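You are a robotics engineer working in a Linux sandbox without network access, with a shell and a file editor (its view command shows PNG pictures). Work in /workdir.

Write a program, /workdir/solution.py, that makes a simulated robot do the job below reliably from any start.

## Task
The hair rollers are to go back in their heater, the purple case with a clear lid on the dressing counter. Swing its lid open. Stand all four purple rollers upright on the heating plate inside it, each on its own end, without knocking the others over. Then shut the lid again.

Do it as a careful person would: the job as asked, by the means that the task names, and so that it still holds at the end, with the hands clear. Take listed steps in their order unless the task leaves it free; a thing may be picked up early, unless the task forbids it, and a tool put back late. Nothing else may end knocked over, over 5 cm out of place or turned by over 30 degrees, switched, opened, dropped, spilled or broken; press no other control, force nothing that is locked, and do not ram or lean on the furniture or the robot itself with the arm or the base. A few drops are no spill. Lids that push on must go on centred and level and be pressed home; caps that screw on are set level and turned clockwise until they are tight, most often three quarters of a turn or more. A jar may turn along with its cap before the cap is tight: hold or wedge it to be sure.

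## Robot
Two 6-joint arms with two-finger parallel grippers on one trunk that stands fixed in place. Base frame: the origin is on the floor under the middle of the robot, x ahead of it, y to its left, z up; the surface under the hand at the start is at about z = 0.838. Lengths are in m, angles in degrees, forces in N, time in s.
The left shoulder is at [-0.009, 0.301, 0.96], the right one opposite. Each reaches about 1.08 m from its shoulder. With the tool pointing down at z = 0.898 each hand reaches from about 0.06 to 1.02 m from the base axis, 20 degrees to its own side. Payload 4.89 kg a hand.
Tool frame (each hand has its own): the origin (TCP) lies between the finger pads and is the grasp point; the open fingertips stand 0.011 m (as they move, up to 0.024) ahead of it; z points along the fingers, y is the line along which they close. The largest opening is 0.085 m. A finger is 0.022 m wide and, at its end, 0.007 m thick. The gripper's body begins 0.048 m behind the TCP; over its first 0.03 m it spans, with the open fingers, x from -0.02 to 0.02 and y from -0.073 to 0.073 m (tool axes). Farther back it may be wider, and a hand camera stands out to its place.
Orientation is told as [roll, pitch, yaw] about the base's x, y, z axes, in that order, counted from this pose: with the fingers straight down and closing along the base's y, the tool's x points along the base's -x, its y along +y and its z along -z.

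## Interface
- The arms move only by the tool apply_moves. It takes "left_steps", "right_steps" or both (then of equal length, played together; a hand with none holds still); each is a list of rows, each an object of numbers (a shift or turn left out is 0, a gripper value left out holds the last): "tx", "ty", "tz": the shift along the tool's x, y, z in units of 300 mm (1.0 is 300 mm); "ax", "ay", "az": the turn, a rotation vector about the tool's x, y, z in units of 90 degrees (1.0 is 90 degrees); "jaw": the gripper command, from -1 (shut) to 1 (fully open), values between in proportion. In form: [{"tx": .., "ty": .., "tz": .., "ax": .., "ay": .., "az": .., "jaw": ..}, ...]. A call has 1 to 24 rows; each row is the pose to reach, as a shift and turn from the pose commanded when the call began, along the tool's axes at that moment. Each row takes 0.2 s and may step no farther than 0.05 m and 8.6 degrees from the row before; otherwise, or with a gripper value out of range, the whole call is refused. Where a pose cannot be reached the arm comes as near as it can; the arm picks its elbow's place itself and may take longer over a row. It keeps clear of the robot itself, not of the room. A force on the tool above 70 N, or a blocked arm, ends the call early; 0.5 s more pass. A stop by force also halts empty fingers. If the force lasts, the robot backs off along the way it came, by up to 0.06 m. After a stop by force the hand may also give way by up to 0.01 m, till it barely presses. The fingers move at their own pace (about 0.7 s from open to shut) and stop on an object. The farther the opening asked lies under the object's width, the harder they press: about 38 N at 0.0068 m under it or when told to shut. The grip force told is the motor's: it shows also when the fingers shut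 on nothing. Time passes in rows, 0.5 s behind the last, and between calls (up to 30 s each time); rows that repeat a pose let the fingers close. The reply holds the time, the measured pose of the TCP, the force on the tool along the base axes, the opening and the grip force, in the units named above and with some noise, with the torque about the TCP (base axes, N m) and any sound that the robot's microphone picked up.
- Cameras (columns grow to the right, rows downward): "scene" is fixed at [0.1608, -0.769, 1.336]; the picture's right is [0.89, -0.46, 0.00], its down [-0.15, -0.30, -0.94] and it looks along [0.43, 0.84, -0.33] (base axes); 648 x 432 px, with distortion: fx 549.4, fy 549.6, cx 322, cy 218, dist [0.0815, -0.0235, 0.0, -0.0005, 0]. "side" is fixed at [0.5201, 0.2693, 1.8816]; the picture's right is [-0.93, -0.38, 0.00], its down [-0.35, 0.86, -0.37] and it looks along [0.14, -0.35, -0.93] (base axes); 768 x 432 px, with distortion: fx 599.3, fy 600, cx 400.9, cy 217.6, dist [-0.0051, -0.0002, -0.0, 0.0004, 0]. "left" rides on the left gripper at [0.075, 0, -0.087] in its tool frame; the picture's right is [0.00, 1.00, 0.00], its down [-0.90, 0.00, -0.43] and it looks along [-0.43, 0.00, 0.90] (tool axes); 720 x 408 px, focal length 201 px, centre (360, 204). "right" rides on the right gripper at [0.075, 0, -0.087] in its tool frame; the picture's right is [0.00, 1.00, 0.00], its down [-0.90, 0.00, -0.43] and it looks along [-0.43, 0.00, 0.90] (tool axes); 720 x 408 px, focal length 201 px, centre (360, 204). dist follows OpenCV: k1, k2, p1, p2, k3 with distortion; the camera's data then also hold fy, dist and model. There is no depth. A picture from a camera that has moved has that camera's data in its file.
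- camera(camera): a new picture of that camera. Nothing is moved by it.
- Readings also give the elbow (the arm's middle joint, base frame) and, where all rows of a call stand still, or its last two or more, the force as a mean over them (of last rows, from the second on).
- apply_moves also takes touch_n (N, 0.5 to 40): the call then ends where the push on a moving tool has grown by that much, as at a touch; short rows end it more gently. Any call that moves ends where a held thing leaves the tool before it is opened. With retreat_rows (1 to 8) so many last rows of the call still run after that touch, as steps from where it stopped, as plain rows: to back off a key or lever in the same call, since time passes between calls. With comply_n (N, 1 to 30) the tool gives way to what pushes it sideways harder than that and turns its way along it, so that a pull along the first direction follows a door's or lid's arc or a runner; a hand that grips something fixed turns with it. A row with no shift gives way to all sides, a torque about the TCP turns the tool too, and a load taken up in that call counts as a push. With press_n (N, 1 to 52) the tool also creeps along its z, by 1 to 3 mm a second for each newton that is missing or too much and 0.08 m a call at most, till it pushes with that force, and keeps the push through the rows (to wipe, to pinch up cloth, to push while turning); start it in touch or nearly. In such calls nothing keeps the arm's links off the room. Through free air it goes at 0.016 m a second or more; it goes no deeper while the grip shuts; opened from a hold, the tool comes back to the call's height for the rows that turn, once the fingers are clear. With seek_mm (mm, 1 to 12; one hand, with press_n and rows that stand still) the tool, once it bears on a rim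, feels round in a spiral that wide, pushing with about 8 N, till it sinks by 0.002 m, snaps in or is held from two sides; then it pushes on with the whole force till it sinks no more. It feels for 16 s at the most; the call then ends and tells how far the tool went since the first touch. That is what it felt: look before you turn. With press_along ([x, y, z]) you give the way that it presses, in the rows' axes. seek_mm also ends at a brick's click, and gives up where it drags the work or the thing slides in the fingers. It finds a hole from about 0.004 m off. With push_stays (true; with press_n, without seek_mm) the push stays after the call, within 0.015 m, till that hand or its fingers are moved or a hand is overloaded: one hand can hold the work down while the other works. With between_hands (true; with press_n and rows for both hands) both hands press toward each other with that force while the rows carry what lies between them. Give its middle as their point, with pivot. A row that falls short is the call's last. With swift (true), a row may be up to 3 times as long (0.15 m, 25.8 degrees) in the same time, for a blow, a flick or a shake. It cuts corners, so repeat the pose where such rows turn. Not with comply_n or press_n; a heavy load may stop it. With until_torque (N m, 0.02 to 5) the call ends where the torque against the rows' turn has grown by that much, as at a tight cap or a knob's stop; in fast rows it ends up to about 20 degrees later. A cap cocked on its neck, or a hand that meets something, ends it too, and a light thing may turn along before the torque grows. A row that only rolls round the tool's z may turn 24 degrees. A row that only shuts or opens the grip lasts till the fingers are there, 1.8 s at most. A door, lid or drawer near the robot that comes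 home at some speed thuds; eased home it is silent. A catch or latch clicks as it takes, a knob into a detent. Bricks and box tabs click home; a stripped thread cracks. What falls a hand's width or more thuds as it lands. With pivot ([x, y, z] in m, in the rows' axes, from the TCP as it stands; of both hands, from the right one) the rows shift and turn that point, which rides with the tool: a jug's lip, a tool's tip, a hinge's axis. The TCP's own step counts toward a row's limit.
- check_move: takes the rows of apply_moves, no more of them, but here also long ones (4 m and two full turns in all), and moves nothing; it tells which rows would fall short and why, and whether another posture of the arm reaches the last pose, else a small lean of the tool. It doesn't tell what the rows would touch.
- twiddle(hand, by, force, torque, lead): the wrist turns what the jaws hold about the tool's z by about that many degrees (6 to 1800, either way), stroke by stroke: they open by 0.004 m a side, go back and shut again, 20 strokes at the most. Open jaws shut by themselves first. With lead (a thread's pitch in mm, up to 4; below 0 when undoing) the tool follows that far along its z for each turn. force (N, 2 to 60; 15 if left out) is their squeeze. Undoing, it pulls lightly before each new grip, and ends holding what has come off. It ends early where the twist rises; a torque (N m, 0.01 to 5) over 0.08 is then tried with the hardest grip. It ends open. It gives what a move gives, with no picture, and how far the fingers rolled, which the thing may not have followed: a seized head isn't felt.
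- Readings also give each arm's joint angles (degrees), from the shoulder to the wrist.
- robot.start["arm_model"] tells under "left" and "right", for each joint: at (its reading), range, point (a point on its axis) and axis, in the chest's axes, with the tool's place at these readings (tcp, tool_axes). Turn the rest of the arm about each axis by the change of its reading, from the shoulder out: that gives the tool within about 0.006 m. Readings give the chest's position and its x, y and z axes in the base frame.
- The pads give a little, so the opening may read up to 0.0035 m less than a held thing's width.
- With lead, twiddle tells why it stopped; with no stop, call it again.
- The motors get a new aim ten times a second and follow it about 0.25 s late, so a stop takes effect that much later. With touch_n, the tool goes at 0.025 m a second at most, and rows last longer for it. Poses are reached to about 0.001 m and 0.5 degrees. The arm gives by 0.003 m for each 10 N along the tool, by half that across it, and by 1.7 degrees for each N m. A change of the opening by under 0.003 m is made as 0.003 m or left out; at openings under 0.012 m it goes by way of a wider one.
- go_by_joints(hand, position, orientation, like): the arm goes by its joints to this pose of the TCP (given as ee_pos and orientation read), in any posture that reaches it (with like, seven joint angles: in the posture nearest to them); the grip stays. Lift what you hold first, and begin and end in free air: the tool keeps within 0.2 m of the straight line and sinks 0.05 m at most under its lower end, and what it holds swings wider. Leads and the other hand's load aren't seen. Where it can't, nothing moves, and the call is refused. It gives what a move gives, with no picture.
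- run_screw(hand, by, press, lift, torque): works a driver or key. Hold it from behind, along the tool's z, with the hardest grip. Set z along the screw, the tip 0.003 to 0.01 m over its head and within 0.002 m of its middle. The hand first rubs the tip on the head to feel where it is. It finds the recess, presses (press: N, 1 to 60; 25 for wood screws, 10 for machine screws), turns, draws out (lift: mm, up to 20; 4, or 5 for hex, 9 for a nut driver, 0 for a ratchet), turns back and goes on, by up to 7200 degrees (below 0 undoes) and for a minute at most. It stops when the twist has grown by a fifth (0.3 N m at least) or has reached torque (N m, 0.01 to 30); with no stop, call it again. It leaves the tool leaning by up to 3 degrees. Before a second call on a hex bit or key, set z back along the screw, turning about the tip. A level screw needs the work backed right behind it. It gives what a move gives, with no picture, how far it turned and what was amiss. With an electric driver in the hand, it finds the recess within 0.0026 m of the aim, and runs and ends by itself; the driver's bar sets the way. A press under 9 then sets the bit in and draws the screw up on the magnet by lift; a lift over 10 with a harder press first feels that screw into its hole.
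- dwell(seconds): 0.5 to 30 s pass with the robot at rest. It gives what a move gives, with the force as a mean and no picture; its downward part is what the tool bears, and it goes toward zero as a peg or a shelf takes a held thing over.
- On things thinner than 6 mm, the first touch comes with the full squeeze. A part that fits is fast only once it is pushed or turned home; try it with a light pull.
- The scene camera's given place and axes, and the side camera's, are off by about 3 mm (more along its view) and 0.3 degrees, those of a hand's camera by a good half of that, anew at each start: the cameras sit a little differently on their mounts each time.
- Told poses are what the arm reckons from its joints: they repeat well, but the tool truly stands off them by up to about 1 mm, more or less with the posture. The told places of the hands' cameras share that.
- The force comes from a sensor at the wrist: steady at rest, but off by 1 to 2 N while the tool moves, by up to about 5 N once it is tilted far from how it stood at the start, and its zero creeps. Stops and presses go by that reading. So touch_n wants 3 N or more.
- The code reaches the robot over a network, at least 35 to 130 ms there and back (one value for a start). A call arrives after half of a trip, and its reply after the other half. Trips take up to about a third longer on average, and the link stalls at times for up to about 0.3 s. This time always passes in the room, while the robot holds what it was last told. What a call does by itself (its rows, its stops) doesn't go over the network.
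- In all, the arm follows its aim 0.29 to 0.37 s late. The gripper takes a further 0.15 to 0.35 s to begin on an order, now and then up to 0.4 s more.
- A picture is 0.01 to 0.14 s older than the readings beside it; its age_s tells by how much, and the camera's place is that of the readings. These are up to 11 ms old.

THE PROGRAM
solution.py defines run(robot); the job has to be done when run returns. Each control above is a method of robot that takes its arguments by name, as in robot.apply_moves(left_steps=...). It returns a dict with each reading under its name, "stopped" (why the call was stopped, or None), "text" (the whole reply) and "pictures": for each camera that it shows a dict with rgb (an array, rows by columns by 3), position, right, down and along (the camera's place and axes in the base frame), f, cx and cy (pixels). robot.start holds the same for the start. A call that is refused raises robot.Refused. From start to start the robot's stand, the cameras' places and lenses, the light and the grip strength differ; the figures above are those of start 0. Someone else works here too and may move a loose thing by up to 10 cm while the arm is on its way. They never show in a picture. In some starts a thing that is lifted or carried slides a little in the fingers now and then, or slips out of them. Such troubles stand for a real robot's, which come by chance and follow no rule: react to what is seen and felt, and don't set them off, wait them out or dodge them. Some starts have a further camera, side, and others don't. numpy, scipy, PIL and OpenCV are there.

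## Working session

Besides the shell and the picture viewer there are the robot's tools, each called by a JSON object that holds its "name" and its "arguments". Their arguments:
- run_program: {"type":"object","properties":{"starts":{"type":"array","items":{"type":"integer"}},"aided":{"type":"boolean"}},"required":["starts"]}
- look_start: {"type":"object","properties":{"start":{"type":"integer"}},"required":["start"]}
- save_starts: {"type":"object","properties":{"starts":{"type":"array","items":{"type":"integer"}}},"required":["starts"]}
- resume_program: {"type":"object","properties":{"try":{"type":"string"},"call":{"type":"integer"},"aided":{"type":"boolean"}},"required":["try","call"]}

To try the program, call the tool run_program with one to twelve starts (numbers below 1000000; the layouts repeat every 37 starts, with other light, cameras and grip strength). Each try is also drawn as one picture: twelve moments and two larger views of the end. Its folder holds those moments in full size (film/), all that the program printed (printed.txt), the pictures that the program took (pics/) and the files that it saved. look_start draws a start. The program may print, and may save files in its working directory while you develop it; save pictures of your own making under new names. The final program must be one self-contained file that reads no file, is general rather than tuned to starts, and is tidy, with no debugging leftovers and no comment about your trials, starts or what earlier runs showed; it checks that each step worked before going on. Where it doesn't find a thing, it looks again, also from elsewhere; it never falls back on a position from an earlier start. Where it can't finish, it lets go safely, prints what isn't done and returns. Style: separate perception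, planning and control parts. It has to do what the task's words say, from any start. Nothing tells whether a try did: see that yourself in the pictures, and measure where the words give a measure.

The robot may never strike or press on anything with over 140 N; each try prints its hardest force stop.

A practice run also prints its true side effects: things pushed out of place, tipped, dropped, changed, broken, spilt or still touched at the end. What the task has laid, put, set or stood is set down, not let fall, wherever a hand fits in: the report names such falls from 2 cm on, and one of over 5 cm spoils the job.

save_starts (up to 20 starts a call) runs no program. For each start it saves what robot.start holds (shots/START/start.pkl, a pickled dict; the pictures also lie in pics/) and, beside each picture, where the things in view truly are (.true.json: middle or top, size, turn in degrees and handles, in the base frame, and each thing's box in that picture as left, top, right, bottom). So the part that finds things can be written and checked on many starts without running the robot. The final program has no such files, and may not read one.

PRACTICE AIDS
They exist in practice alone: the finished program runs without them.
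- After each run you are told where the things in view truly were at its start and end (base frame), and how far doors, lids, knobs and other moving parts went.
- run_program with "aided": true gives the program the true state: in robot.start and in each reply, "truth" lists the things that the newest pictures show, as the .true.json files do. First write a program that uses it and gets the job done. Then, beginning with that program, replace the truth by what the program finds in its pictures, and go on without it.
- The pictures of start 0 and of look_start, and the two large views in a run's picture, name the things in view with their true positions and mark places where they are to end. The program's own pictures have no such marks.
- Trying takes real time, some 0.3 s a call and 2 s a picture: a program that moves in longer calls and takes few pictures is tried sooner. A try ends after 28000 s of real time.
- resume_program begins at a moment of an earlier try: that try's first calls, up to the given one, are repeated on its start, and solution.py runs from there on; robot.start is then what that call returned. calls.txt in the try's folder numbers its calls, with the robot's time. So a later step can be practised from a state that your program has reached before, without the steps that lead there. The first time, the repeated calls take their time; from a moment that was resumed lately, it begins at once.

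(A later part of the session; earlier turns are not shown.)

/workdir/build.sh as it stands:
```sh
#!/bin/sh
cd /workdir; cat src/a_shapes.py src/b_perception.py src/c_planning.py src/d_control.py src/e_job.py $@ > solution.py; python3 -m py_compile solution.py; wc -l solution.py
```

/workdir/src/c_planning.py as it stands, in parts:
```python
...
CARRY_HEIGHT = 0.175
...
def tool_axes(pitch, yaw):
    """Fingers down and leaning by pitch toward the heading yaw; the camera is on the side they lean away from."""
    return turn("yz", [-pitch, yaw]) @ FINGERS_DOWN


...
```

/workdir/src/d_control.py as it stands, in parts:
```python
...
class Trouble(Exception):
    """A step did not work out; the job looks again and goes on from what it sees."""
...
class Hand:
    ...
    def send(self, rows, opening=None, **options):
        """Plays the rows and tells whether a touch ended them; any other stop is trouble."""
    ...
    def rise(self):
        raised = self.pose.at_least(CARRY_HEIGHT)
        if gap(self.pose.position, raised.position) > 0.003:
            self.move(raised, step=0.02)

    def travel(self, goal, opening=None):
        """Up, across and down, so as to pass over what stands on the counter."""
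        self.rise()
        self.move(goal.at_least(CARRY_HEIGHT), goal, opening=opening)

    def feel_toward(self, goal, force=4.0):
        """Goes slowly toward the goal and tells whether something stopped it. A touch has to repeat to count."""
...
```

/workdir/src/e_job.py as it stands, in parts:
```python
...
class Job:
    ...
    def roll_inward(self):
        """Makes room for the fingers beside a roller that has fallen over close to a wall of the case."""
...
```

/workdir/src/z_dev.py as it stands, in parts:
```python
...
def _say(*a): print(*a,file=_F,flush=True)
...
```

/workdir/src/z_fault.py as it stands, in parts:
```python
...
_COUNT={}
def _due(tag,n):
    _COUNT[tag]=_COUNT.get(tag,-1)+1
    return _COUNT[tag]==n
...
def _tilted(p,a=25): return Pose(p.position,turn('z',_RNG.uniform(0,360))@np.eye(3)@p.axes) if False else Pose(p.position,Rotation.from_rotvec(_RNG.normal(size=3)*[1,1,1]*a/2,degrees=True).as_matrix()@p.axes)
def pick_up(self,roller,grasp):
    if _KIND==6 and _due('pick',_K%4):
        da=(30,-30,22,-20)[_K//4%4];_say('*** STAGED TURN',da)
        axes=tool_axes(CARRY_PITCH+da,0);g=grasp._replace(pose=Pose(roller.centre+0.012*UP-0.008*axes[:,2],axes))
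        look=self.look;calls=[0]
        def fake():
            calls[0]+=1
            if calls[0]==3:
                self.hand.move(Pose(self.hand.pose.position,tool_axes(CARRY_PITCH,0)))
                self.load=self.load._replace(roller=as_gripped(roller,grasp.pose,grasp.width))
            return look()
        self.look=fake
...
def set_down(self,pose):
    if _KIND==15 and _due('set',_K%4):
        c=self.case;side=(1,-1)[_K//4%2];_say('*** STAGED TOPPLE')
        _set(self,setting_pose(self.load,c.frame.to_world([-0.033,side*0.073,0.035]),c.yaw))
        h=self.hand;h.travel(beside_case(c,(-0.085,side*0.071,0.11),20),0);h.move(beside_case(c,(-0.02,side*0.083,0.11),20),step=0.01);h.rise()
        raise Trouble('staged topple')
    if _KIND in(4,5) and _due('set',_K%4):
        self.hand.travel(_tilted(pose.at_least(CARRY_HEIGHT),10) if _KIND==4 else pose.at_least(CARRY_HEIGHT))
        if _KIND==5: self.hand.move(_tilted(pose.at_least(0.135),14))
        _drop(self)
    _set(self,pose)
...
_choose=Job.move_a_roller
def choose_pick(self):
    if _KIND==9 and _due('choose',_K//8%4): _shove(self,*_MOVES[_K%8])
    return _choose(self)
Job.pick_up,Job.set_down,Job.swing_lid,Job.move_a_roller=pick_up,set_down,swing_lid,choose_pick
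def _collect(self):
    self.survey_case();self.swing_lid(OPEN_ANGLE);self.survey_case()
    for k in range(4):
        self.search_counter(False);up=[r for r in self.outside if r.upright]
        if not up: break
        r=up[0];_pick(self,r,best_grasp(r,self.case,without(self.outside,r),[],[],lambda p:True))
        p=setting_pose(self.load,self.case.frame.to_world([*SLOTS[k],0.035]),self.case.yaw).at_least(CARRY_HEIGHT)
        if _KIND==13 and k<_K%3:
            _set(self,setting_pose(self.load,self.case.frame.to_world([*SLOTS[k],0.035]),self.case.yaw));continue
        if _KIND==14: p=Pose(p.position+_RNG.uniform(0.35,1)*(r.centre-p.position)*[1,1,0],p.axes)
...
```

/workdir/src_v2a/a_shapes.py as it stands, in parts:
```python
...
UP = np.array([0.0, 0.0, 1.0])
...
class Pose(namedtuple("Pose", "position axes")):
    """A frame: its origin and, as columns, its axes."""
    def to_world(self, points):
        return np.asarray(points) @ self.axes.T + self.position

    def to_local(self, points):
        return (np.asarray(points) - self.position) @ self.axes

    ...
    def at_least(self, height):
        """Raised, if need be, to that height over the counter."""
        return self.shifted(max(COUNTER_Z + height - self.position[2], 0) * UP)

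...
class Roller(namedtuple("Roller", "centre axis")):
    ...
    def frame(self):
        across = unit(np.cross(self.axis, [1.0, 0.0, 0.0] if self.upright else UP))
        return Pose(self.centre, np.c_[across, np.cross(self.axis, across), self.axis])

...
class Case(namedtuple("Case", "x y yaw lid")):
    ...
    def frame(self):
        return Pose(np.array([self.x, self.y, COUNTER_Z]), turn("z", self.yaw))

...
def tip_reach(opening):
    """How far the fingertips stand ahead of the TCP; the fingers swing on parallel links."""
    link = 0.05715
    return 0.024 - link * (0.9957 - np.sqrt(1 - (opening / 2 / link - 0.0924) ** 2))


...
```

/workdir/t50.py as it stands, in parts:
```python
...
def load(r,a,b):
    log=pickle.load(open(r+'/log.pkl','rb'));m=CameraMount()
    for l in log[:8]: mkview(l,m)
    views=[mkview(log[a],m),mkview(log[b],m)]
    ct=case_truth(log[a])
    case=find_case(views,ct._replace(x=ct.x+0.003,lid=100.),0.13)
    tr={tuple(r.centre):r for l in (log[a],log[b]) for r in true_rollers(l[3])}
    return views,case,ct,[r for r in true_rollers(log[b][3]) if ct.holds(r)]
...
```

```bash
cd /workdir && grep -B12 -A14 "Trouble: stopped" runs/017_start601501/trace.txt | cut -c1-260; echo; grep -B14 -A12 "tab was missed" runs/017_start601504/trace.txt | cut -c1-260
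```

```text
113 pic 37 survey_case TRUE L102.2 R[0.826, -0.037, 0.905]t0 R[0.873, -0.079, 0.905]t0 R[0.863, 0.061, 0.905]t0 R[0.826, 0.047, 0.905]t0 C[0.849, -0.017]y0
       find_case Case(0.8478 -0.0157 -0.2 100.0)   0.4s
       find_rollers [R([0.8727, -0.0791, 0.905] t=0), R([0.8269, 0.0481, 0.905] t=0), R([0.8255, -0.036, 0.905] t=0), R([0.8626, 0.0616, 0.905] t=0)]   0.4s
114    r 169.3 [0.8705, -0.0157, 1.0966] [-0.1, -35.4, 0.0] F [0.6, -0.2, -0.2] op 0.0605 0.0   
115 pic 38 shut_lid.swing_lid.swing_lid.check_lid TRUE L102.2 R[0.826, -0.037, 0.905]t0 R[0.873, -0.079, 0.905]t0 R[0.863, 0.061, 0.905]t0 R[0.826, 0.047, 0.905]t0 C[0.849, -0.017]y0
       find_case Case(0.8491 -0.0162 -0.0 100.0)   0.2s
       find_lid 106.0305274558391   0.1s
116    r 173.3 [0.936, -0.0164, 1.0766] [-0.1, -35.6, -0.1] F [0.3, -0.4, -0.5] op 0.0605 0.1 {'touch_n': 4.0}  
117    r 175.6 [0.936, -0.0165, 1.0766] [-0.1, -35.6, -0.1] F [0.8, -0.9, 0.3] op 0.04 33.0   
118    r 178.5 [0.8166, -0.0149, 1.0511] [0.2, -39.9, -0.4] F [0.8, -0.1, -0.6] op 0.0192 1.6  stopped in row 12 (right hand): the held thing left the tool; the commanded pose is now the measured one 
119    r 180.3 [0.8163, -0.0148, 1.0512] [0.2, -39.9, -0.4] F [0.6, -0.3, -0.2] op 0.0605 0.0   
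120    r 181.9 [0.752, -0.0145, 1.0707] [0.2, -39.9, -0.4] F [0.5, -0.9, -0.4] op 0.0605 0.1   
>>> Trouble: stopped in row 12 (right hand): the held thing left the tool; the commanded pose is now the measured one
121    r 183.7 [0.7827, 0.0591, 1.0629] [0.1, -14.8, -0.5] F [-0.3, -0.1, -0.2] op 0.0605 0.1   
122 pic 39 survey_case TRUE L65.5 R[0.826, -0.037, 0.905]t0 R[0.873, -0.079, 0.905]t0 R[0.863, 0.061, 0.905]t0 R[0.826, 0.047, 0.905]t0 C[0.849, -0.017]y0
123    r 185.3 [0.7833, -0.0308, 1.0636] [-0.1, -15.2, 0.1] F [-0.4, 0.2, 0.2] op 0.0605 0.1   
124 pic 40 survey_case TRUE L65.5 R[0.826, -0.037, 0.905]t0 R[0.873, -0.079, 0.905]t0 R[0.863, 0.061, 0.905]t0 R[0.826, 0.047, 0.905]t0 C[0.849, -0.017]y0
       find_case Case(0.8482 -0.0156 -0.0 100.0)   0.4s
       find_lid None   0.0s
125    r 188.0 [0.7479, -0.0955, 1.1283] [-0.2, -54.9, 0.1] F [0.4, -0.2, -1.3] op 0.0605 0.1   
126 pic 41 survey_case.measure_lid TRUE L65.5 R[0.826, -0.037, 0.905]t0 R[0.873, -0.079, 0.905]t0 R[0.863, 0.061, 0.905]t0 R[0.826, 0.047, 0.905]t0 C[0.849, -0.017]y0
127    r 190.1 [0.7483, 0.0651, 1.1277] [0.0, -55.1, -0.1] F [1.1, -0.7, -1.8] op 0.0605 0.0   
128 pic 42 survey_case.measure_lid TRUE L65.5 R[0.826, -0.037, 0.905]t0 R[0.873, -0.079, 0.905]t0 R[0.863, 0.061, 0.905]t0 R[0.826, 0.047, 0.905]t0 C[0.849, -0.017]y0
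       find_lid 65.68433047837091   0.2s
       find_again R([0.8732, -0.0797, 0.905] t=0) was R([0.8734, -0.0789, 0.905] t=0) R([0.8732, -0.0797, 0.905] t=0) q=0.92
       find_again R([0.8268, 0.0475, 0.905] t=0) was R([0.827, 0.0481, 0.905] t=0) R([0.8268, 0.0475, 0.905] t=0) q=0.96
       find_again R([0.8261, -0.0364, 0.905] t=0) was R([0.826, -0.036, 0.905] t=0) R([0.8261, -0.0364, 0.905] t=0) q=0.91

111 pic 36 survey_case TRUE L103.2 R[0.775, -0.046, 0.905]t0 R[0.823, -0.005, 0.905]t0 R[0.813, -0.103, 0.905]t0 R[0.774, 0.036, 0.905]t0 C[0.8, -0.025]y0
112    r 161.4 [0.7339, -0.071, 1.0622] [0.2, -14.7, -0.1] F [-0.6, 1.0, -1.4] op 0.06 0.1   
113 pic 37 survey_case TRUE L103.2 R[0.775, -0.046, 0.905]t0 R[0.823, -0.005, 0.905]t0 R[0.813, -0.103, 0.905]t0 R[0.774, 0.036, 0.905]t0 C[0.8, -0.025]y0
       find_case Case(0.7988 -0.0258 -0.5 100.0)   0.4s
       find_rollers [R([0.8137, -0.1048, 0.905] t=0), R([0.7751, -0.0474, 0.905] t=0), R([0.7744, 0.0357, 0.905] t=0), R([0.8223, -0.0059, 0.905] t=0)]   0.4s
114    r 163.6 [0.8215, -0.0255, 1.0971] [-0.2, -35.5, -0.4] F [-1.4, 1.7, -3.0] op 0.06 0.1   
115 pic 38 shut_lid.swing_lid.swing_lid.check_lid TRUE L103.2 R[0.775, -0.046, 0.905]t0 R[0.823, -0.005, 0.905]t0 R[0.813, -0.103, 0.905]t0 R[0.774, 0.036, 0.905]t0 C[0.8, -0.025]y0
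       find_case Case(0.8009 -0.0260 -0.3 100.0)   0.3s
       find_lid 103.09804898734959   0.2s
116    r 167.6 [0.8872, -0.0265, 1.0754] [-0.1, -35.6, -0.5] F [-1.0, 1.6, -1.2] op 0.06 0.0 {'touch_n': 4.0}  
117    r 169.3 [0.887, -0.0264, 1.0755] [-0.1, -35.6, -0.5] F [-0.9, 1.9, -1.2] op 0.0 20.7   
118    r 171.0 [0.887, -0.0264, 1.0755] [-0.1, -35.6, -0.5] F [-1.1, 1.5, -1.3] op 0.0604 0.2   
119    r 171.9 [0.887, -0.0264, 1.0755] [-0.1, -35.6, -0.5] F [-1.2, 1.8, -0.9] op 0.0604 0.0   
120    r 173.4 [0.8219, -0.0268, 1.0953] [-0.1, -35.7, -0.5] F [-0.5, 2.0, -2.1] op 0.0604 0.1   
>>> Trouble: the lid's tab was missed
121    r 175.1 [0.7344, 0.0502, 1.0639] [0.1, -14.8, -0.6] F [-0.3, 0.1, -1.5] op 0.0604 0.0   
122 pic 39 survey_case TRUE L103.7 R[0.775, -0.046, 0.905]t0 R[0.823, -0.005, 0.905]t0 R[0.813, -0.103, 0.905]t0 R[0.775, 0.036, 0.905]t0 C[0.8, -0.025]y-1
123    r 176.6 [0.7336, -0.0405, 1.0628] [0.2, -14.9, -0.6] F [-0.6, 0.7, -1.4] op 0.0604 0.1   
124 pic 40 survey_case TRUE L103.7 R[0.775, -0.046, 0.905]t0 R[0.823, -0.005, 0.905]t0 R[0.813, -0.103, 0.905]t0 R[0.775, 0.036, 0.905]t0 C[0.8, -0.025]y-1
       find_case Case(0.7987 -0.0258 -0.4 100.0)   0.4s
       find_lid None   0.0s
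125    r 179.2 [0.6984, -0.1045, 1.1281] [-0.5, -55.0, 0.3] F [-0.4, 2.9, -2.6] op 0.0604 0.0   
126 pic 41 survey_case.measure_lid TRUE L103.7 R[0.775, -0.046, 0.905]t0 R[0.823, -0.005, 0.905]t0 R[0.813, -0.103, 0.905]t0 R[0.775, 0.036, 0.905]t0 C[0.8, -0.025]y-1
127    r 181.3 [0.7, 0.0547, 1.1284] [0.2, -55.0, -0.5] F [-1.1, 2.2, -3.2] op 0.0604 0.0   
128 pic 42 survey_case.measure_lid TRUE L103.7 R[0.775, -0.046, 0.905]t0 R[0.823, -0.005, 0.905]t0 R[0.813, -0.103, 0.905]t0 R[0.775, 0.036, 0.905]t0 C[0.8, -0.025]y-1
       find_lid 103.85004229972073   0.2s
       find_rollers [R([0.7752, -0.0477, 0.905] t=0), R([0.8145, -0.1056, 0.905] t=0), R([0.7744, 0.0354, 0.905] t=0), R([0.822, -0.0059, 0.905] t=0)]   0.4s
```

```bash
cd /workdir && python3 - <<'EOF'
s=open('src/z_fault.py').read()
a=s.index("        c=self.case;side=");b=s.index("    if _KIND in(4,5) and")
s=s[:a]+'''        c=self.case;side=(1,-1)[_K//4%2];_say('*** STAGED TOPPLE')
        axes=tool_axes(14,0);p=Pose(c.frame.to_world([-0.005,side*0.082,0.035+0.041])-axes@self.load.roller.centre,axes)
        h=self.hand;h.travel(p.at_least(CARRY_HEIGHT));h.feel_toward(p);h.send([{}],0.036);h.rise();self.load=None
        raise Trouble('staged topple')
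'''+s[b:]
s=s.replace("def pick_up(self,roller,grasp):\n",'''def pick_up(self,roller,grasp):
    if _KIND==15 and _due('pick',_K%4):
        axes=tool_axes(48,0);grasp=grasp._replace(pose=Pose(roller.centre+0.02*UP-0.008*axes[:,2],axes))
''')
open('src/z_fault.py','w').write(s)
EOF
./build.sh src/z_dev.py src/z_fault.py
```

```text
1362 solution.py
```

{"name": "run_program", "arguments": {"starts": [601500,601505], "aided": true}}

```text
start 601500: the program ran to its end; ended at 310 s after 200 calls; force stops 0; side effects: none; picture: runs/018_start601500/film.png
truly, at the start (base frame, m): heated roller set lid middle [0.799, -0.02, 0.952], turned to -0.0 degrees (shut 0.0, open 105.0); heated roller middle [0.465, 0.131, 0.87], turned -90.0 degrees; roller set's heating plate top [0.8, -0.02, 0.873], turned -90.0 degrees; heated roller middle [0.465, 0.031, 0.87], turned -90.0 degrees; heated roller middle [0.465, -0.069, 0.87], turned -90.0 degrees; heated roller middle [0.405, -0.149, 0.87], turned -90.0 degrees; steamer nozzle middle [0.696, -0.3, 1.003], turned to -0.0 degrees (shut 0.0, open 30.0); UV steriliser start button middle [0.544, 0.2, 0.868], slid to -0.0 (shut 0.0, open 0.002); UV steriliser lid middle [0.599, 0.27, 0.905], turned to -0.0 degrees (shut 0.0, open 105.0); facial steamer power button middle [0.72, -0.3, 0.928], slid to -0.0 (shut 0.0, open 0.002); UV steriliser middle [0.6, 0.27, 0.868], turned -90.0 degrees; make-up brush middle [0.624, 0.115, 0.849], turned -90.0 degrees; wax pot's bail middle [0.575, -0.53, 0.899], turned to -0.0 degrees (shut 0.0, open 180.0); spectacles middle [0.63, -0.4, 0.848], turned -90.0 degrees; dental retainer middle [0.641, -0.186, 0.844], turned -70.0 degrees; ultrasonic cleaner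 start button middle [0.714, 0.265, 0.881], slid to -0.0 (shut 0.0, open 0.002)
truly, at the end (base frame, m): heated roller set lid middle [0.802, -0.02, 0.952], turned to -0.0 degrees (shut 0.0, open 105.0); heated roller middle [0.827, 0.001, 0.905], turned -89.0 degrees; roller set's heating plate top [0.803, -0.02, 0.873], turned -90.0 degrees; heated roller middle [0.826, -0.083, 0.905], turned -89.0 degrees; heated roller middle [0.779, 0.043, 0.905], turned 1.0 degrees; heated roller middle [0.779, -0.041, 0.905], turned -89.0 degrees; wax pot's bail middle [0.575, -0.53, 0.899], turned to -0.0 degrees (shut 0.0, open 180.0); steamer nozzle middle [0.696, -0.3, 1.003], turned to -0.0 degrees (shut 0.0, open 30.0); wax pot middle [0.61, -0.53, 0.871], turned -90.0 degrees; UV steriliser lid middle [0.599, 0.27, 0.905], turned to -0.0 degrees (shut 0.0, open 105.0); spectacles middle [0.63, -0.4, 0.848], turned -90.0 degrees
truly, parts that move: heated roller set lid turns from 0 (shut) to 105 (open) degrees: -0 at the start, -0 to 100.4 on the way, -0 at the end; steamer nozzle turns from 0 (shut) to 30 (open) degrees: -0 at the start, -0 to -0 on the way, -0 at the end; UV steriliser start button slides from 0 (shut) to 2 (open) mm: -0 at the start, -0 to -0 on the way, -0 at the end; UV steriliser lid turns from 0 (shut) to 105 (open) degrees: -0 at the start, -0 to -0 on the way, -0 at the end; facial steamer power button slides from 0 (shut) to 2 (open) mm: -0 at the start, -0 to -0 on the way, -0 at the end; wax pot's bail turns from 0 (shut) to 180 (open) degrees: -0 at the start, -0 to -0 on the way, -0 at the end; ultrasonic cleaner start button slides from 0 (shut) to 2 (open) mm: -0 at the start, -0 to -0 on the way, -0 at the end; heated roller set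 switch turns from 0 (shut) to 14 (open) degrees: -0 at the start, -0 to -0 on the way, -0 at the end
Trouble: staged topple
The rollers stand in the shut case.

start 601505: the program ran to its end; ended at 195 s after 130 calls; force stops 0; side effects: none; picture: runs/018_start601505/film.png
truly, at the start (base frame, m): heated roller set lid middle [0.849, -0.02, 0.952], turned to -0.0 degrees (shut 0.0, open 105.0); heated roller middle [0.515, 0.131, 0.87], turned -90.0 degrees; roller set's heating plate top [0.85, -0.02, 0.873], turned -90.0 degrees; heated roller middle [0.515, 0.031, 0.87], turned -90.0 degrees; heated roller middle [0.515, -0.069, 0.87], turned -90.0 degrees; heated roller middle [0.455, -0.149, 0.87], turned -90.0 degrees; UV steriliser lid middle [0.649, 0.27, 0.905], turned to -0.0 degrees (shut 0.0, open 105.0)
truly, at the end (base frame, m): heated roller set lid middle [0.852, -0.021, 0.952], turned to -0.0 degrees (shut 0.0, open 105.0); heated roller middle [0.876, 0.0, 0.905], turned -85.0 degrees; roller set's heating plate top [0.853, -0.021, 0.873], turned -90.0 degrees; heated roller middle [0.877, -0.084, 0.905], turned -89.0 degrees; heated roller middle [0.838, -0.108, 0.905], turned -50.0 degrees; heated roller middle [0.829, -0.042, 0.905], turned -89.0 degrees; wax pot's bail middle [0.625, -0.53, 0.899], turned to -0.0 degrees (shut 0.0, open 180.0); steamer nozzle middle [0.746, -0.3, 1.003], turned to -0.0 degrees (shut 0.0, open 30.0); wax pot middle [0.66, -0.53, 0.871], turned -90.0 degrees; UV steriliser lid middle [0.649, 0.27, 0.905], turned to -0.0 degrees (shut 0.0, open 105.0)
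truly, parts that move: heated roller set lid turns from 0 (shut) to 105 (open) degrees: -0 at the start, -0 to 99.8 on the way, -0 at the end; UV steriliser lid turns from 0 (shut) to 105 (open) degrees: -0 at the start, -0 to -0 on the way, -0 at the end; heated roller set switch turns from 0 (shut) to 14 (open) degrees: -0 at the start, -0 to -0 on the way, -0 at the end; ultrasonic cleaner lid turns from 0 (shut) to 105 (open) degrees: -0 at the start, -0 to -0 on the way, -0 at the end; ultrasonic cleaner start button slides from 0 (shut) to 2 (open) mm: -0 at the start, -0 to -0 on the way, -0 at the end; steamer nozzle turns from 0 (shut) to 30 (open) degrees: -0 at the start, -0 to -0 on the way, -0 at the end; facial steamer power button slides from 0 (shut) to 2 (open) mm: -0 at the start, -0 to -0 on the way, -0 at the end; UV steriliser start button slides from 0 (shut) to 2 (open) mm: -0 at the start, -0 to -0 on the way, -0 at the end
Trouble: staged topple
The rollers stand in the shut case.
```

```bash
cd /workdir && awk '/\*\*\*/{on=1} on' runs/018_start601500/trace.txt | head -56 | sed 's/R\[0.4[0-9]*, [-0-9.]*, 0.87\]t0 //g' | cut -c1-230
```

```text
*** STAGED TOPPLE
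33    r 53.0 [0.8023, 0.0624, 1.0126] [0.3, -14.0, 0.0] F [-0.6, -0.4, 0.2] op 0.03 26.8   
34    r 56.7 [0.803, 0.0617, 0.9383] [-0.1, -13.9, 0.1] F [-0.4, -0.3, 0.3] op 0.03 27.1 {'touch_n': 4.0}  
35    r 58.1 [0.803, 0.0617, 0.9383] [-0.1, -13.9, 0.1] F [-0.4, -0.3, 0.8] op 0.0365 0.1   
36    r 59.7 [0.8027, 0.0618, 1.0131] [-0.1, -13.9, 0.1] F [-0.2, -0.1, -0.2] op 0.0365 0.0   
>>> Trouble: staged topple
37    r 61.2 [0.7333, 0.0547, 1.063] [-0.1, -15.0, 0.1] F [-0.1, 0.0, 0.0] op 0.0605 0.0   
38 pic 12 survey_case TRUE L100.0 R[0.792, -0.05, 0.888]t90y-101.0 C[0.8, -0.02]y0
39    r 62.9 [0.7332, -0.0356, 1.0631] [-0.1, -15.0, 0.1] F [-0.6, 0.4, 0.3] op 0.0605 0.1   
40 pic 13 survey_case TRUE L100.0 R[0.792, -0.05, 0.888]t90y-101.0 C[0.8, -0.02]y0
       find_case Case(0.7990 -0.0199 0.2 100.0)   0.4s
       find_rollers [R([0.7928, -0.0508, 0.888] t=90 [-0.98, 0.19, 0.0])]   0.2s
41    r 65.9 [0.5295, -0.0805, 1.1081] [0.0, 0.1, 0.0] F [0.6, 0.0, 0.0] op 0.0605 0.0   
42 pic 14 move_a_roller.search_counter.rollers_around TRUE L100.0 R[0.792, -0.05, 0.888]t90y-101.0 C[0.8, -0.02]y0
43    r 67.8 [0.529, 0.0409, 1.108] [-0.1, 0.1, 0.0] F [0.0, -0.9, 0.1] op 0.0605 0.0   
44 pic 15 move_a_roller.search_counter.rollers_around TRUE L100.0 R[0.792, -0.05, 0.888]t90y-101.0 C[0.8, -0.02]y0
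       find_rollers [R([0.404, -0.1494, 0.87] t=0), R([0.464, 0.0307, 0.87] t=0), R([0.4637, 0.1306, 0.87] t=0)]   0.4s
       next_pick ('R([0.7928, -0.0508, 0.888] t=90 [-0.98, 0.19, 0.0])', [0.7902, -0.0508, 0.9032], [0.17, 0.0, -0.98], [0.19, 0.98, 0.03], 0.06, 0.03)
47    r 71.3 [0.7902, -0.0509, 0.9858] [2.2, -9.8, -10.9] F [-0.5, -0.1, 0.5] op 0.0605 0.0   
48 pic 16 move_a_roller.pick_up.pick_up TRUE L100.0 R[0.792, -0.05, 0.888]t90y-101.0 C[0.8, -0.02]y0
       find_again R([0.792, -0.0509, 0.888] t=90 [-0.98, 0.18, 0.0]) was R([0.7928, -0.0508, 0.888] t=90 [-0.98, 0.19, 0.0]) R([0.792, -0.0509, 0.888] t=90 [-0.98, 0.18, 0.0]) q=0.99
49    r 75.6 [0.7897, -0.0504, 0.903] [2.2, -9.8, -11.4] F [0.0, -0.1, 0.6] op 0.0605 0.2 {'touch_n': 4.0}  
50 pic 17 move_a_roller.pick_up.pick_up TRUE L100.0 R[0.792, -0.05, 0.888]t90y-101.0 C[0.8, -0.02]y0
       find_again R([0.7922, -0.0509, 0.888] t=90 [-0.98, 0.2, 0.0]) was R([0.792, -0.0509, 0.888] t=90 [-0.98, 0.18, 0.0]) R([0.7922, -0.0509, 0.888] t=90 [-0.98, 0.2, 0.0]) q=0.89
51    r 78.0 [0.7896, -0.0504, 0.9032] [2.2, -9.8, -11.4] F [0.1, 0.0, 0.5] op 0.0297 26.7   
52    r 80.0 [0.7891, -0.0506, 1.0124] [2.2, -9.8, -11.4] F [-0.4, -0.4, -0.5] op 0.0297 27.0   
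53 pic 18 move_a_roller.pick_up.pick_up TRUE L100.1 R[0.792, -0.051, 0.997]t90y-101.0 C[0.8, -0.02]y0
       find_held_roller R([0.0002, -0.0, 0.0154] t=80 [0.99, -0.0, -0.17]) exp R([0.0002, -0.0, 0.0154] t=80 [0.99, -0.0, -0.17])  0.0s
54    r 83.1 [0.4618, -0.0678, 1.0131] [-0.1, -9.8, 0.0] F [0.1, -0.4, 0.1] op 0.0297 27.0   
55    r 88.7 [0.4626, -0.069, 0.8952] [-0.1, -9.9, 0.0] F [-0.5, -0.2, 0.4] op 0.0297 27.0 {'touch_n': 3.5}  
56    r 90.8 [0.4618, -0.0693, 0.8683] [-0.1, -9.9, 0.5] F [-0.8, -0.4, 2.0] op 0.0297 26.3 {'touch_n': 3.5} stopped in row 8 (right hand): the force on the tool changed by as much as was asked; the commanded pose now l 
57    r 91.9 [0.4618, -0.0692, 0.8683] [-0.1, -10.0, 0.5] F [-0.3, -0.2, 1.6] op 0.0297 26.8 {'touch_n': 3.5} stopped in row 2 (right hand): the force on the tool changed by as much as was asked; the commanded pose now l 
58    r 93.3 [0.4618, -0.0693, 0.8683] [-0.1, -9.9, 0.5] F [-0.6, -0.5, 0.7] op 0.044 0.1   
59    r 95.6 [0.4614, -0.0693, 1.0125] [-0.1, -9.9, 0.5] F [-0.2, -0.2, -0.1] op 0.044 0.2   
60    r 98.4 [0.7346, 0.024, 1.0624] [0.2, -14.6, 0.3] F [-0.6, -0.3, 0.4] op 0.0599 0.0   
61 pic 19 survey_case TRUE L100.1 R[0.464, -0.075, 0.853]t90y91.0 C[0.8, -0.02]y0
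62    r 100.1 [0.7343, -0.0653, 1.0638] [0.0, -15.3, -0.1] F [-0.8, 0.0, 0.4] op 0.0599 0.0   
63 pic 20 survey_case TRUE L100.1 R[0.464, -0.075, 0.853]t90y91.0 C[0.8, -0.02]y0
       find_case Case(0.7989 -0.0201 0.0 100.0)   0.4s
       find_rollers []   0.0s
64    r 103.0 [0.5283, -0.0807, 1.1082] [0.0, 0.0, 0.0] F [0.3, -0.2, -0.2] op 0.0599 0.1   
65 pic 21 move_a_roller.search_counter.rollers_around TRUE L100.1 R[0.464, -0.075, 0.853]t90y91.0 C[0.8, -0.02]y0
66    r 104.8 [0.5288, 0.0408, 1.1079] [-0.1, 0.0, 0.0] F [0.2, -0.7, 0.4] op 0.0599 0.0   
67 pic 22 move_a_roller.search_counter.rollers_around TRUE L100.1 R[0.464, -0.075, 0.853]t90y91.0 C[0.8, -0.02]y0
       find_rollers [R([0.4043, -0.1495, 0.87] t=0), R([0.4642, 0.0306, 0.87] t=0), R([0.4639, 0.1306, 0.87] t=0), R([0.4634, -0.0752, 0.853] t=90 [1.0, 0.02, 0.0])]   0.6s
       next_pick ('R([0.4642, 0.0306, 0.87] t=0)', [0.4615, 0.0305, 0.8895], [0.34, 0.0, -0.94], [-0.0, 1.0, 0.0], 0.06, 0.03)
69    r 107.6 [0.4614, 0.0295, 0.9499] [0.0, -19.9, 0.0] F [-0.6, -0.1, 0.6] op 0.0599 0.0   
70 pic 23 move_a_roller.pick_up.pick_up TRUE L100.1 R[0.464, -0.075, 0.853]t90y91.0 C[0.8, -0.02]y0
       find_again R([0.4641, 0.0306, 0.87] t=0) was R([0.4642, 0.0306, 0.87] t=0) R([0.4641, 0.0306, 0.87] t=0) q=0.88
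71    r 111.1 [0.4615, 0.0312, 0.8894] [0.0, -19.8, 0.0] F [-0.4, -0.6, 1.1] op 0.0599 0.0 {'touch_n': 4.0}  
72 pic 24 move_a_roller.pick_up.pick_up TRUE L100.1 R[0.464, -0.075, 0.853]t90y91.0 C[0.8, -0.02]y0
       find_again R([0.4641, 0.0308, 0.87] t=0) was R([0.4641, 0.0306, 0.87] t=0) R([0.4641, 0.0308, 0.87] t=0) q=0.96
73    r 113.7 [0.4615, 0.0311, 0.8894] [0.0, -19.8, 0.0] F [-0.5, -0.3, 0.9] op 0.03 27.0   
74    r 115.9 [0.461, 0.0306, 1.0126] [0.0, -19.8, 0.0] F [-0.5, -0.1, -0.2] op 0.03 26.4   
75 pic 25 move_a_roller.pick_up.pick_up TRUE L100.1 R[0.465, 0.031, 0.993]t0 R[0.464, -0.075, 0.853]t90y91.0 C[0.8, -0.02]y0
       find_held_roller R([0.0042, -0.0, 0.0191] t=20 [-0.34, 0.0, -0.94]) exp R([0.0042, -0.0, 0.0191] t=20 [-0.34, 0.0, -0.94])  0.0s
```

```bash
cd /workdir && python3 - <<'EOF'
s=open('src/z_fault.py').read()
s=s.replace("def choose_pick(self):\n",'''def choose_pick(self):
    ly=[r for r in self.inside if r.tilt>80]
    if _KIND==15 and ly and not _COUNT.get('walled'):
        r=ly[0];y=self.case.frame.to_local(r.centre)[1]
        if abs(y)>0.083 or _due('roll',4): _COUNT['walled']=1
        else:
            global rolling_stroke
            real=rolling_stroke;a=r.frame.axes[:,0];out=a*np.sign(a[1]*y);axes=tool_axes(20,self.case.yaw)
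            rolling_stroke=lambda c,i:(Pose(r.centre+0.015*UP-0.004*out-axes@[0.011,0,tip_reach(0)],axes),0.02*out)
            _say('*** STAGED ROLL OUT')
            try: return self.roll_inward()
            finally: rolling_stroke=real
''')
open('src/z_fault.py','w').write(s)
EOF
./build.sh src/z_dev.py src/z_fault.py
```

```text
1373 solution.py
```

{"name": "run_program", "arguments": {"starts": [601500], "aided": true}}

```text
start 601500: the program ran to its end; ended at 374 s after 236 calls; force stops 0; side effects: none; picture: runs/019_start601500/film.png
truly, at the start (base frame, m): heated roller set lid middle [0.799, -0.02, 0.952], turned to -0.0 degrees (shut 0.0, open 105.0); heated roller middle [0.465, 0.131, 0.87], turned -90.0 degrees; roller set's heating plate top [0.8, -0.02, 0.873], turned -90.0 degrees; heated roller middle [0.465, 0.031, 0.87], turned -90.0 degrees; heated roller middle [0.465, -0.069, 0.87], turned -90.0 degrees; heated roller middle [0.405, -0.149, 0.87], turned -90.0 degrees; steamer nozzle middle [0.696, -0.3, 1.003], turned to -0.0 degrees (shut 0.0, open 30.0); UV steriliser start button middle [0.544, 0.2, 0.868], slid to -0.0 (shut 0.0, open 0.002); UV steriliser lid middle [0.599, 0.27, 0.905], turned to -0.0 degrees (shut 0.0, open 105.0); facial steamer power button middle [0.72, -0.3, 0.928], slid to -0.0 (shut 0.0, open 0.002); UV steriliser middle [0.6, 0.27, 0.868], turned -90.0 degrees; make-up brush middle [0.624, 0.115, 0.849], turned -90.0 degrees; wax pot's bail middle [0.575, -0.53, 0.899], turned to -0.0 degrees (shut 0.0, open 180.0); spectacles middle [0.63, -0.4, 0.848], turned -90.0 degrees; dental retainer middle [0.641, -0.186, 0.844], turned -70.0 degrees; ultrasonic cleaner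 start button middle [0.714, 0.265, 0.881], slid to -0.0 (shut 0.0, open 0.002)
truly, at the end (base frame, m): heated roller set lid middle [0.803, -0.02, 0.952], turned to -0.0 degrees (shut 0.0, open 105.0); heated roller middle [0.827, 0.001, 0.905], turned -89.0 degrees; roller set's heating plate top [0.804, -0.02, 0.873], turned -90.0 degrees; heated roller middle [0.827, -0.083, 0.905], turned -90.0 degrees; heated roller middle [0.779, 0.042, 0.905], turned 46.0 degrees; heated roller middle [0.779, -0.041, 0.905], turned -89.0 degrees; wax pot's bail middle [0.575, -0.53, 0.899], turned to -0.0 degrees (shut 0.0, open 180.0); steamer nozzle middle [0.696, -0.3, 1.003], turned to -0.0 degrees (shut 0.0, open 30.0); wax pot middle [0.61, -0.53, 0.871], turned -90.0 degrees; UV steriliser lid middle [0.599, 0.27, 0.905], turned to -0.0 degrees (shut 0.0, open 105.0); spectacles middle [0.63, -0.4, 0.848], turned -90.0 degrees
truly, parts that move: heated roller set lid turns from 0 (shut) to 105 (open) degrees: -0 at the start, -0 to 100.6 on the way, -0 at the end; steamer nozzle turns from 0 (shut) to 30 (open) degrees: -0 at the start, -0 to -0 on the way, -0 at the end; UV steriliser start button slides from 0 (shut) to 2 (open) mm: -0 at the start, -0 to -0 on the way, -0 at the end; UV steriliser lid turns from 0 (shut) to 105 (open) degrees: -0 at the start, -0 to -0 on the way, -0 at the end; facial steamer power button slides from 0 (shut) to 2 (open) mm: -0 at the start, -0 to -0 on the way, -0 at the end; wax pot's bail turns from 0 (shut) to 180 (open) degrees: -0 at the start, -0 to -0 on the way, -0 at the end; ultrasonic cleaner start button slides from 0 (shut) to 2 (open) mm: -0 at the start, -0 to -0 on the way, -0 at the end; heated roller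 set switch turns from 0 (shut) to 14 (open) degrees: -0 at the start, -0 to -0 on the way, -0 at the end
Trouble: staged topple
The rollers stand in the shut case.
```

```bash
cd /workdir && awk '/ROLL OUT/{on=1} on' runs/019_start601500/trace.txt | head -90 | sed 's/R\[0.4[0-9]*, [-0-9.]*, 0.87\]t0 //g' | grep -v "rollers_around\|find_case\|1.06[0-9]*\]\|1.10[0-9]*\]" | cut -c1-190
```

```text
*** STAGED ROLL OUT
41    r 66.4 [0.7884, -0.0577, 1.0131] [0.0, -20.5, 0.3] F [-1.0, -0.1, 0.9] op 0.0 20.1   
42    r 71.0 [0.7885, -0.0575, 0.9279] [-0.2, -20.1, 0.4] F [-0.3, -0.3, 1.7] op 0.0 20.8 {'touch_n': 4.0} stopped in row 19 (right hand): the force on the tool changed by as much as was ask
43    r 72.2 [0.7885, -0.0575, 0.9279] [-0.1, -20.2, 0.4] F [-0.4, -0.2, 1.4] op 0.0 20.3 {'touch_n': 4.0} stopped in row 2 (right hand): the force on the tool changed by as much as was aske
44    r 74.9 [0.7841, -0.0773, 0.9269] [0.1, -19.8, 0.3] F [-0.8, 0.1, 0.4] op 0.0 20.6 {'press_n': 3}  
45    r 76.7 [0.7841, -0.0772, 1.0128] [0.1, -19.8, 0.3] F [-0.4, -0.4, 0.1] op 0.0 20.8   
47 pic 14 survey_case TRUE L99.8 R[0.784, -0.066, 0.887]t90y78.0 C[0.8, -0.02]y0
49 pic 15 survey_case TRUE L99.8 R[0.784, -0.066, 0.887]t90y78.0 C[0.8, -0.02]y0
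       find_rollers [R([0.7838, -0.0662, 0.888] t=90 [-0.98, 0.21, 0.0])]   0.2s
*** STAGED ROLL OUT
50    r 83.3 [0.7871, -0.0627, 1.0131] [0.1, -20.0, 0.2] F [-0.9, -0.4, 0.7] op 0.0 21.0   
51    r 87.9 [0.7871, -0.0624, 0.9277] [0.1, -20.0, -0.3] F [-0.7, 0.1, 1.1] op 0.0 20.5 {'touch_n': 4.0} stopped in row 19 (right hand): the force on the tool changed by as much as was aske
52    r 89.1 [0.7869, -0.0624, 0.9277] [0.1, -20.1, -0.2] F [-0.9, 0.0, 1.7] op 0.0 20.6 {'touch_n': 4.0} stopped in row 2 (right hand): the force on the tool changed by as much as was asked
53    r 91.8 [0.7825, -0.0819, 0.9281] [0.1, -20.2, -0.2] F [-1.0, 0.2, 3.1] op 0.0 20.8 {'press_n': 3}  
54    r 93.6 [0.7826, -0.0823, 1.0112] [0.1, -20.1, -0.2] F [-0.5, -0.3, -0.1] op 0.0 20.3   
56 pic 16 survey_case TRUE L99.9 R[0.786, -0.057, 0.888]t90y78.0 C[0.8, -0.02]y0
58 pic 17 survey_case TRUE L99.9 R[0.786, -0.057, 0.888]t90y78.0 C[0.8, -0.02]y0
       find_rollers [R([0.786, -0.0577, 0.888] t=90 [-0.98, 0.21, 0.0])]   0.2s
*** STAGED ROLL OUT
59    r 100.0 [0.7885, -0.0537, 1.0126] [-0.2, -19.8, 0.3] F [-0.8, 0.0, 0.8] op 0.0 21.4   
60    r 104.6 [0.7887, -0.0533, 0.9278] [0.0, -20.1, -0.2] F [-1.0, -0.1, 2.1] op 0.0 21.9 {'touch_n': 4.0} stopped in row 19 (right hand): the force on the tool changed by as much as was as
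61    r 105.8 [0.7888, -0.0538, 0.9278] [0.0, -20.1, -0.2] F [-0.4, 0.1, 1.6] op 0.0 21.6 {'touch_n': 4.0} stopped in row 2 (right hand): the force on the tool changed by as much as was aske
62    r 108.5 [0.7849, -0.0734, 0.9282] [0.0, -20.1, -0.2] F [-1.4, 0.0, 3.1] op 0.0 22.2 {'press_n': 3}  
63    r 110.3 [0.7853, -0.0735, 1.0124] [0.0, -20.1, -0.2] F [-0.4, -0.2, 0.2] op 0.0 21.6   
65 pic 18 survey_case TRUE L100.1 R[0.786, -0.057, 0.888]t90y78.0 C[0.8, -0.02]y0
67 pic 19 survey_case TRUE L100.1 R[0.786, -0.057, 0.888]t90y78.0 C[0.8, -0.02]y0
       find_rollers [R([0.7861, -0.0577, 0.888] t=90 [-0.98, 0.21, 0.0])]   0.2s
*** STAGED ROLL OUT
68    r 116.7 [0.7888, -0.0537, 1.0133] [0.0, -20.1, -0.2] F [-0.9, -0.2, 0.5] op 0.0 20.6   
69    r 121.3 [0.7889, -0.0537, 0.9278] [-0.1, -20.1, -0.2] F [-0.6, -0.1, 2.1] op 0.0 20.8 {'touch_n': 4.0} stopped in row 19 (right hand): the force on the tool changed by as much as was a
70    r 122.4 [0.7889, -0.0538, 0.9278] [-0.1, -20.0, 0.3] F [-0.8, -0.3, 2.3] op 0.0 21.0 {'touch_n': 4.0} stopped in row 2 (right hand): the force on the tool changed by as much as was ask
71    r 125.2 [0.785, -0.0736, 0.9281] [0.0, -20.1, 0.3] F [-0.1, 0.2, 0.5] op 0.0 20.5 {'press_n': 3}  
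72    r 126.9 [0.785, -0.0739, 1.0124] [-0.1, -20.0, 0.3] F [-0.7, -0.2, 0.0] op 0.0 20.4   
74 pic 20 survey_case TRUE L100.2 R[0.785, -0.066, 0.887]t90y78.0 C[0.8, -0.02]y0
76 pic 21 survey_case TRUE L100.2 R[0.785, -0.066, 0.887]t90y78.0 C[0.8, -0.02]y0
       find_rollers [R([0.7841, -0.0664, 0.888] t=90 [-0.98, 0.22, 0.0])]   0.2s
       find_rollers [R([0.4044, -0.1492, 0.87] t=0), R([0.4639, 0.1305, 0.87] t=0), R([0.4643, 0.0306, 0.87] t=0)]   0.5s
       next_pick ('R([0.7841, -0.0664, 0.888] t=90 [-0.98, 0.22, 0.0])', [0.7841, -0.0664, 0.9004], [0.0, 0.0, -1.0], [0.22, 0.98, 0.0], 0.06, 0.03)
83    r 139.0 [0.7854, -0.0663, 0.9858] [-0.1, -0.3, -12.6] F [-0.1, -0.2, 0.6] op 0.0597 0.1   
84 pic 24 move_a_roller.pick_up.pick_up TRUE L100.2 R[0.785, -0.066, 0.887]t90y78.0 C[0.8, -0.02]y0
       find_again R([0.7843, -0.0666, 0.888] t=90 [-0.98, 0.2, 0.0]) was R([0.7841, -0.0664, 0.888] t=90 [-0.98, 0.22, 0.0]) R([0.7843, -0.0666, 0.888] t=90 [-0.98, 0.2, 0.0]) q=0.99
85    r 143.5 [0.7839, -0.0665, 0.8999] [0.1, 0.3, -12.6] F [0.1, -0.3, 0.4] op 0.0597 0.1 {'touch_n': 4.0}  
86 pic 25 move_a_roller.pick_up.pick_up TRUE L100.2 R[0.785, -0.066, 0.887]t90y78.0 C[0.8, -0.02]y0
       find_again R([0.7841, -0.0669, 0.888] t=90 [-0.98, 0.21, 0.0]) was R([0.7843, -0.0666, 0.888] t=90 [-0.98, 0.2, 0.0]) R([0.7841, -0.0669, 0.888] t=90 [-0.98, 0.21, 0.0]) q=0.93
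87    r 145.2 [0.7839, -0.0665, 0.9002] [0.1, 0.3, -12.6] F [0.1, -0.5, 0.4] op 0.0289 26.6   
88    r 147.2 [0.7834, -0.0666, 1.0128] [0.1, 0.3, -12.6] F [-0.1, -0.2, -0.4] op 0.0289 26.1   
89 pic 26 move_a_roller.pick_up.pick_up TRUE L100.3 R[0.784, -0.067, 1.0]t90y77.0 C[0.8, -0.02]y0
       find_held_roller R([-0.0005, -0.0, 0.0122] t=90 [1.0, -0.0, 0.01]) exp R([-0.0005, -0.0, 0.0122] t=90 [1.0, -0.0, 0.01])  0.0s
90    r 150.3 [0.4642, -0.0704, 1.0121] [-0.2, -0.1, 0.4] F [0.2, -0.5, -0.3] op 0.0289 27.1   
91    r 155.9 [0.4633, -0.0699, 0.8931] [0.2, 0.2, 0.4] F [-0.4, -0.3, 0.5] op 0.0289 26.7 {'touch_n': 3.5}  
92    r 158.1 [0.4645, -0.0694, 0.8654] [-0.4, 0.4, -0.1] F [-0.1, 0.3, 1.0] op 0.0289 27.1 {'touch_n': 3.5} stopped in row 8 (right hand): the force on the tool changed by as much as was as
93    r 159.2 [0.4643, -0.0694, 0.8654] [-0.3, 0.4, 0.0] F [-0.1, -0.2, 0.7] op 0.0289 26.3 {'touch_n': 3.5} stopped in row 2 (right hand): the force on the tool changed by as much as was as
94    r 160.5 [0.4643, -0.0694, 0.8654] [-0.3, 0.4, 0.0] F [0.1, -0.5, 0.3] op 0.0448 0.1   
95    r 162.9 [0.4635, -0.07, 1.0132] [-0.3, 0.3, 0.0] F [-0.1, 0.0, -0.4] op 0.0448 0.0   
97 pic 27 survey_case TRUE L100.3 R[0.465, -0.07, 0.852]t90y90.0 C[0.8, -0.02]y0
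99 pic 28 survey_case TRUE L100.3 R[0.465, -0.07, 0.852]t90y90.0 C[0.8, -0.02]y0
       find_rollers []   0.0s
       find_rollers [R([0.4041, -0.1492, 0.87] t=0), R([0.4638, 0.1305, 0.87] t=0), R([0.4641, 0.0306, 0.87] t=0), R([0.464, -0.0693, 0.853] t=90 [1.0, 0.0, 0.0])]   0.6s
       next_pick ('R([0.4641, 0.0306, 0.87] t=0)', [0.4614, 0.0306, 0.8895], [0.34, -0.0, -0.94], [0.0, 1.0, 0.0], 0.06, 0.03)
105    r 174.9 [0.4621, 0.0304, 0.9507] [0.2, -20.0, 0.0] F [-0.5, -0.2, 1.1] op 0.0608 0.1   
106 pic 31 move_a_roller.pick_up.pick_up TRUE L100.3 R[0.465, -0.07, 0.852]t90y90.0 C[0.8, -0.02]y0
       find_again R([0.4641, 0.0306, 0.87] t=0) was R([0.4641, 0.0306, 0.87] t=0) R([0.4641, 0.0306, 0.87] t=0) q=0.88
107    r 178.4 [0.4612, 0.0299, 0.8895] [-0.2, -20.0, -0.2] F [-0.7, -0.2, 0.9] op 0.0608 0.1 {'touch_n': 4.0}  
108 pic 32 move_a_roller.pick_up.pick_up TRUE L100.3 R[0.465, -0.07, 0.852]t90y90.0 C[0.8, -0.02]y0
       find_again R([0.4636, 0.0307, 0.87] t=0) was R([0.4641, 0.0306, 0.87] t=0) R([0.4636, 0.0307, 0.87] t=0) q=0.95
109    r 180.1 [0.4612, 0.0299, 0.8895] [-0.2, -20.0, -0.2] F [-0.7, 0.2, 1.3] op 0.03 27.1   
110    r 182.2 [0.4612, 0.0304, 1.0128] [-0.2, -20.0, -0.2] F [-0.6, -0.4, -0.1] op 0.03 27.0   
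```

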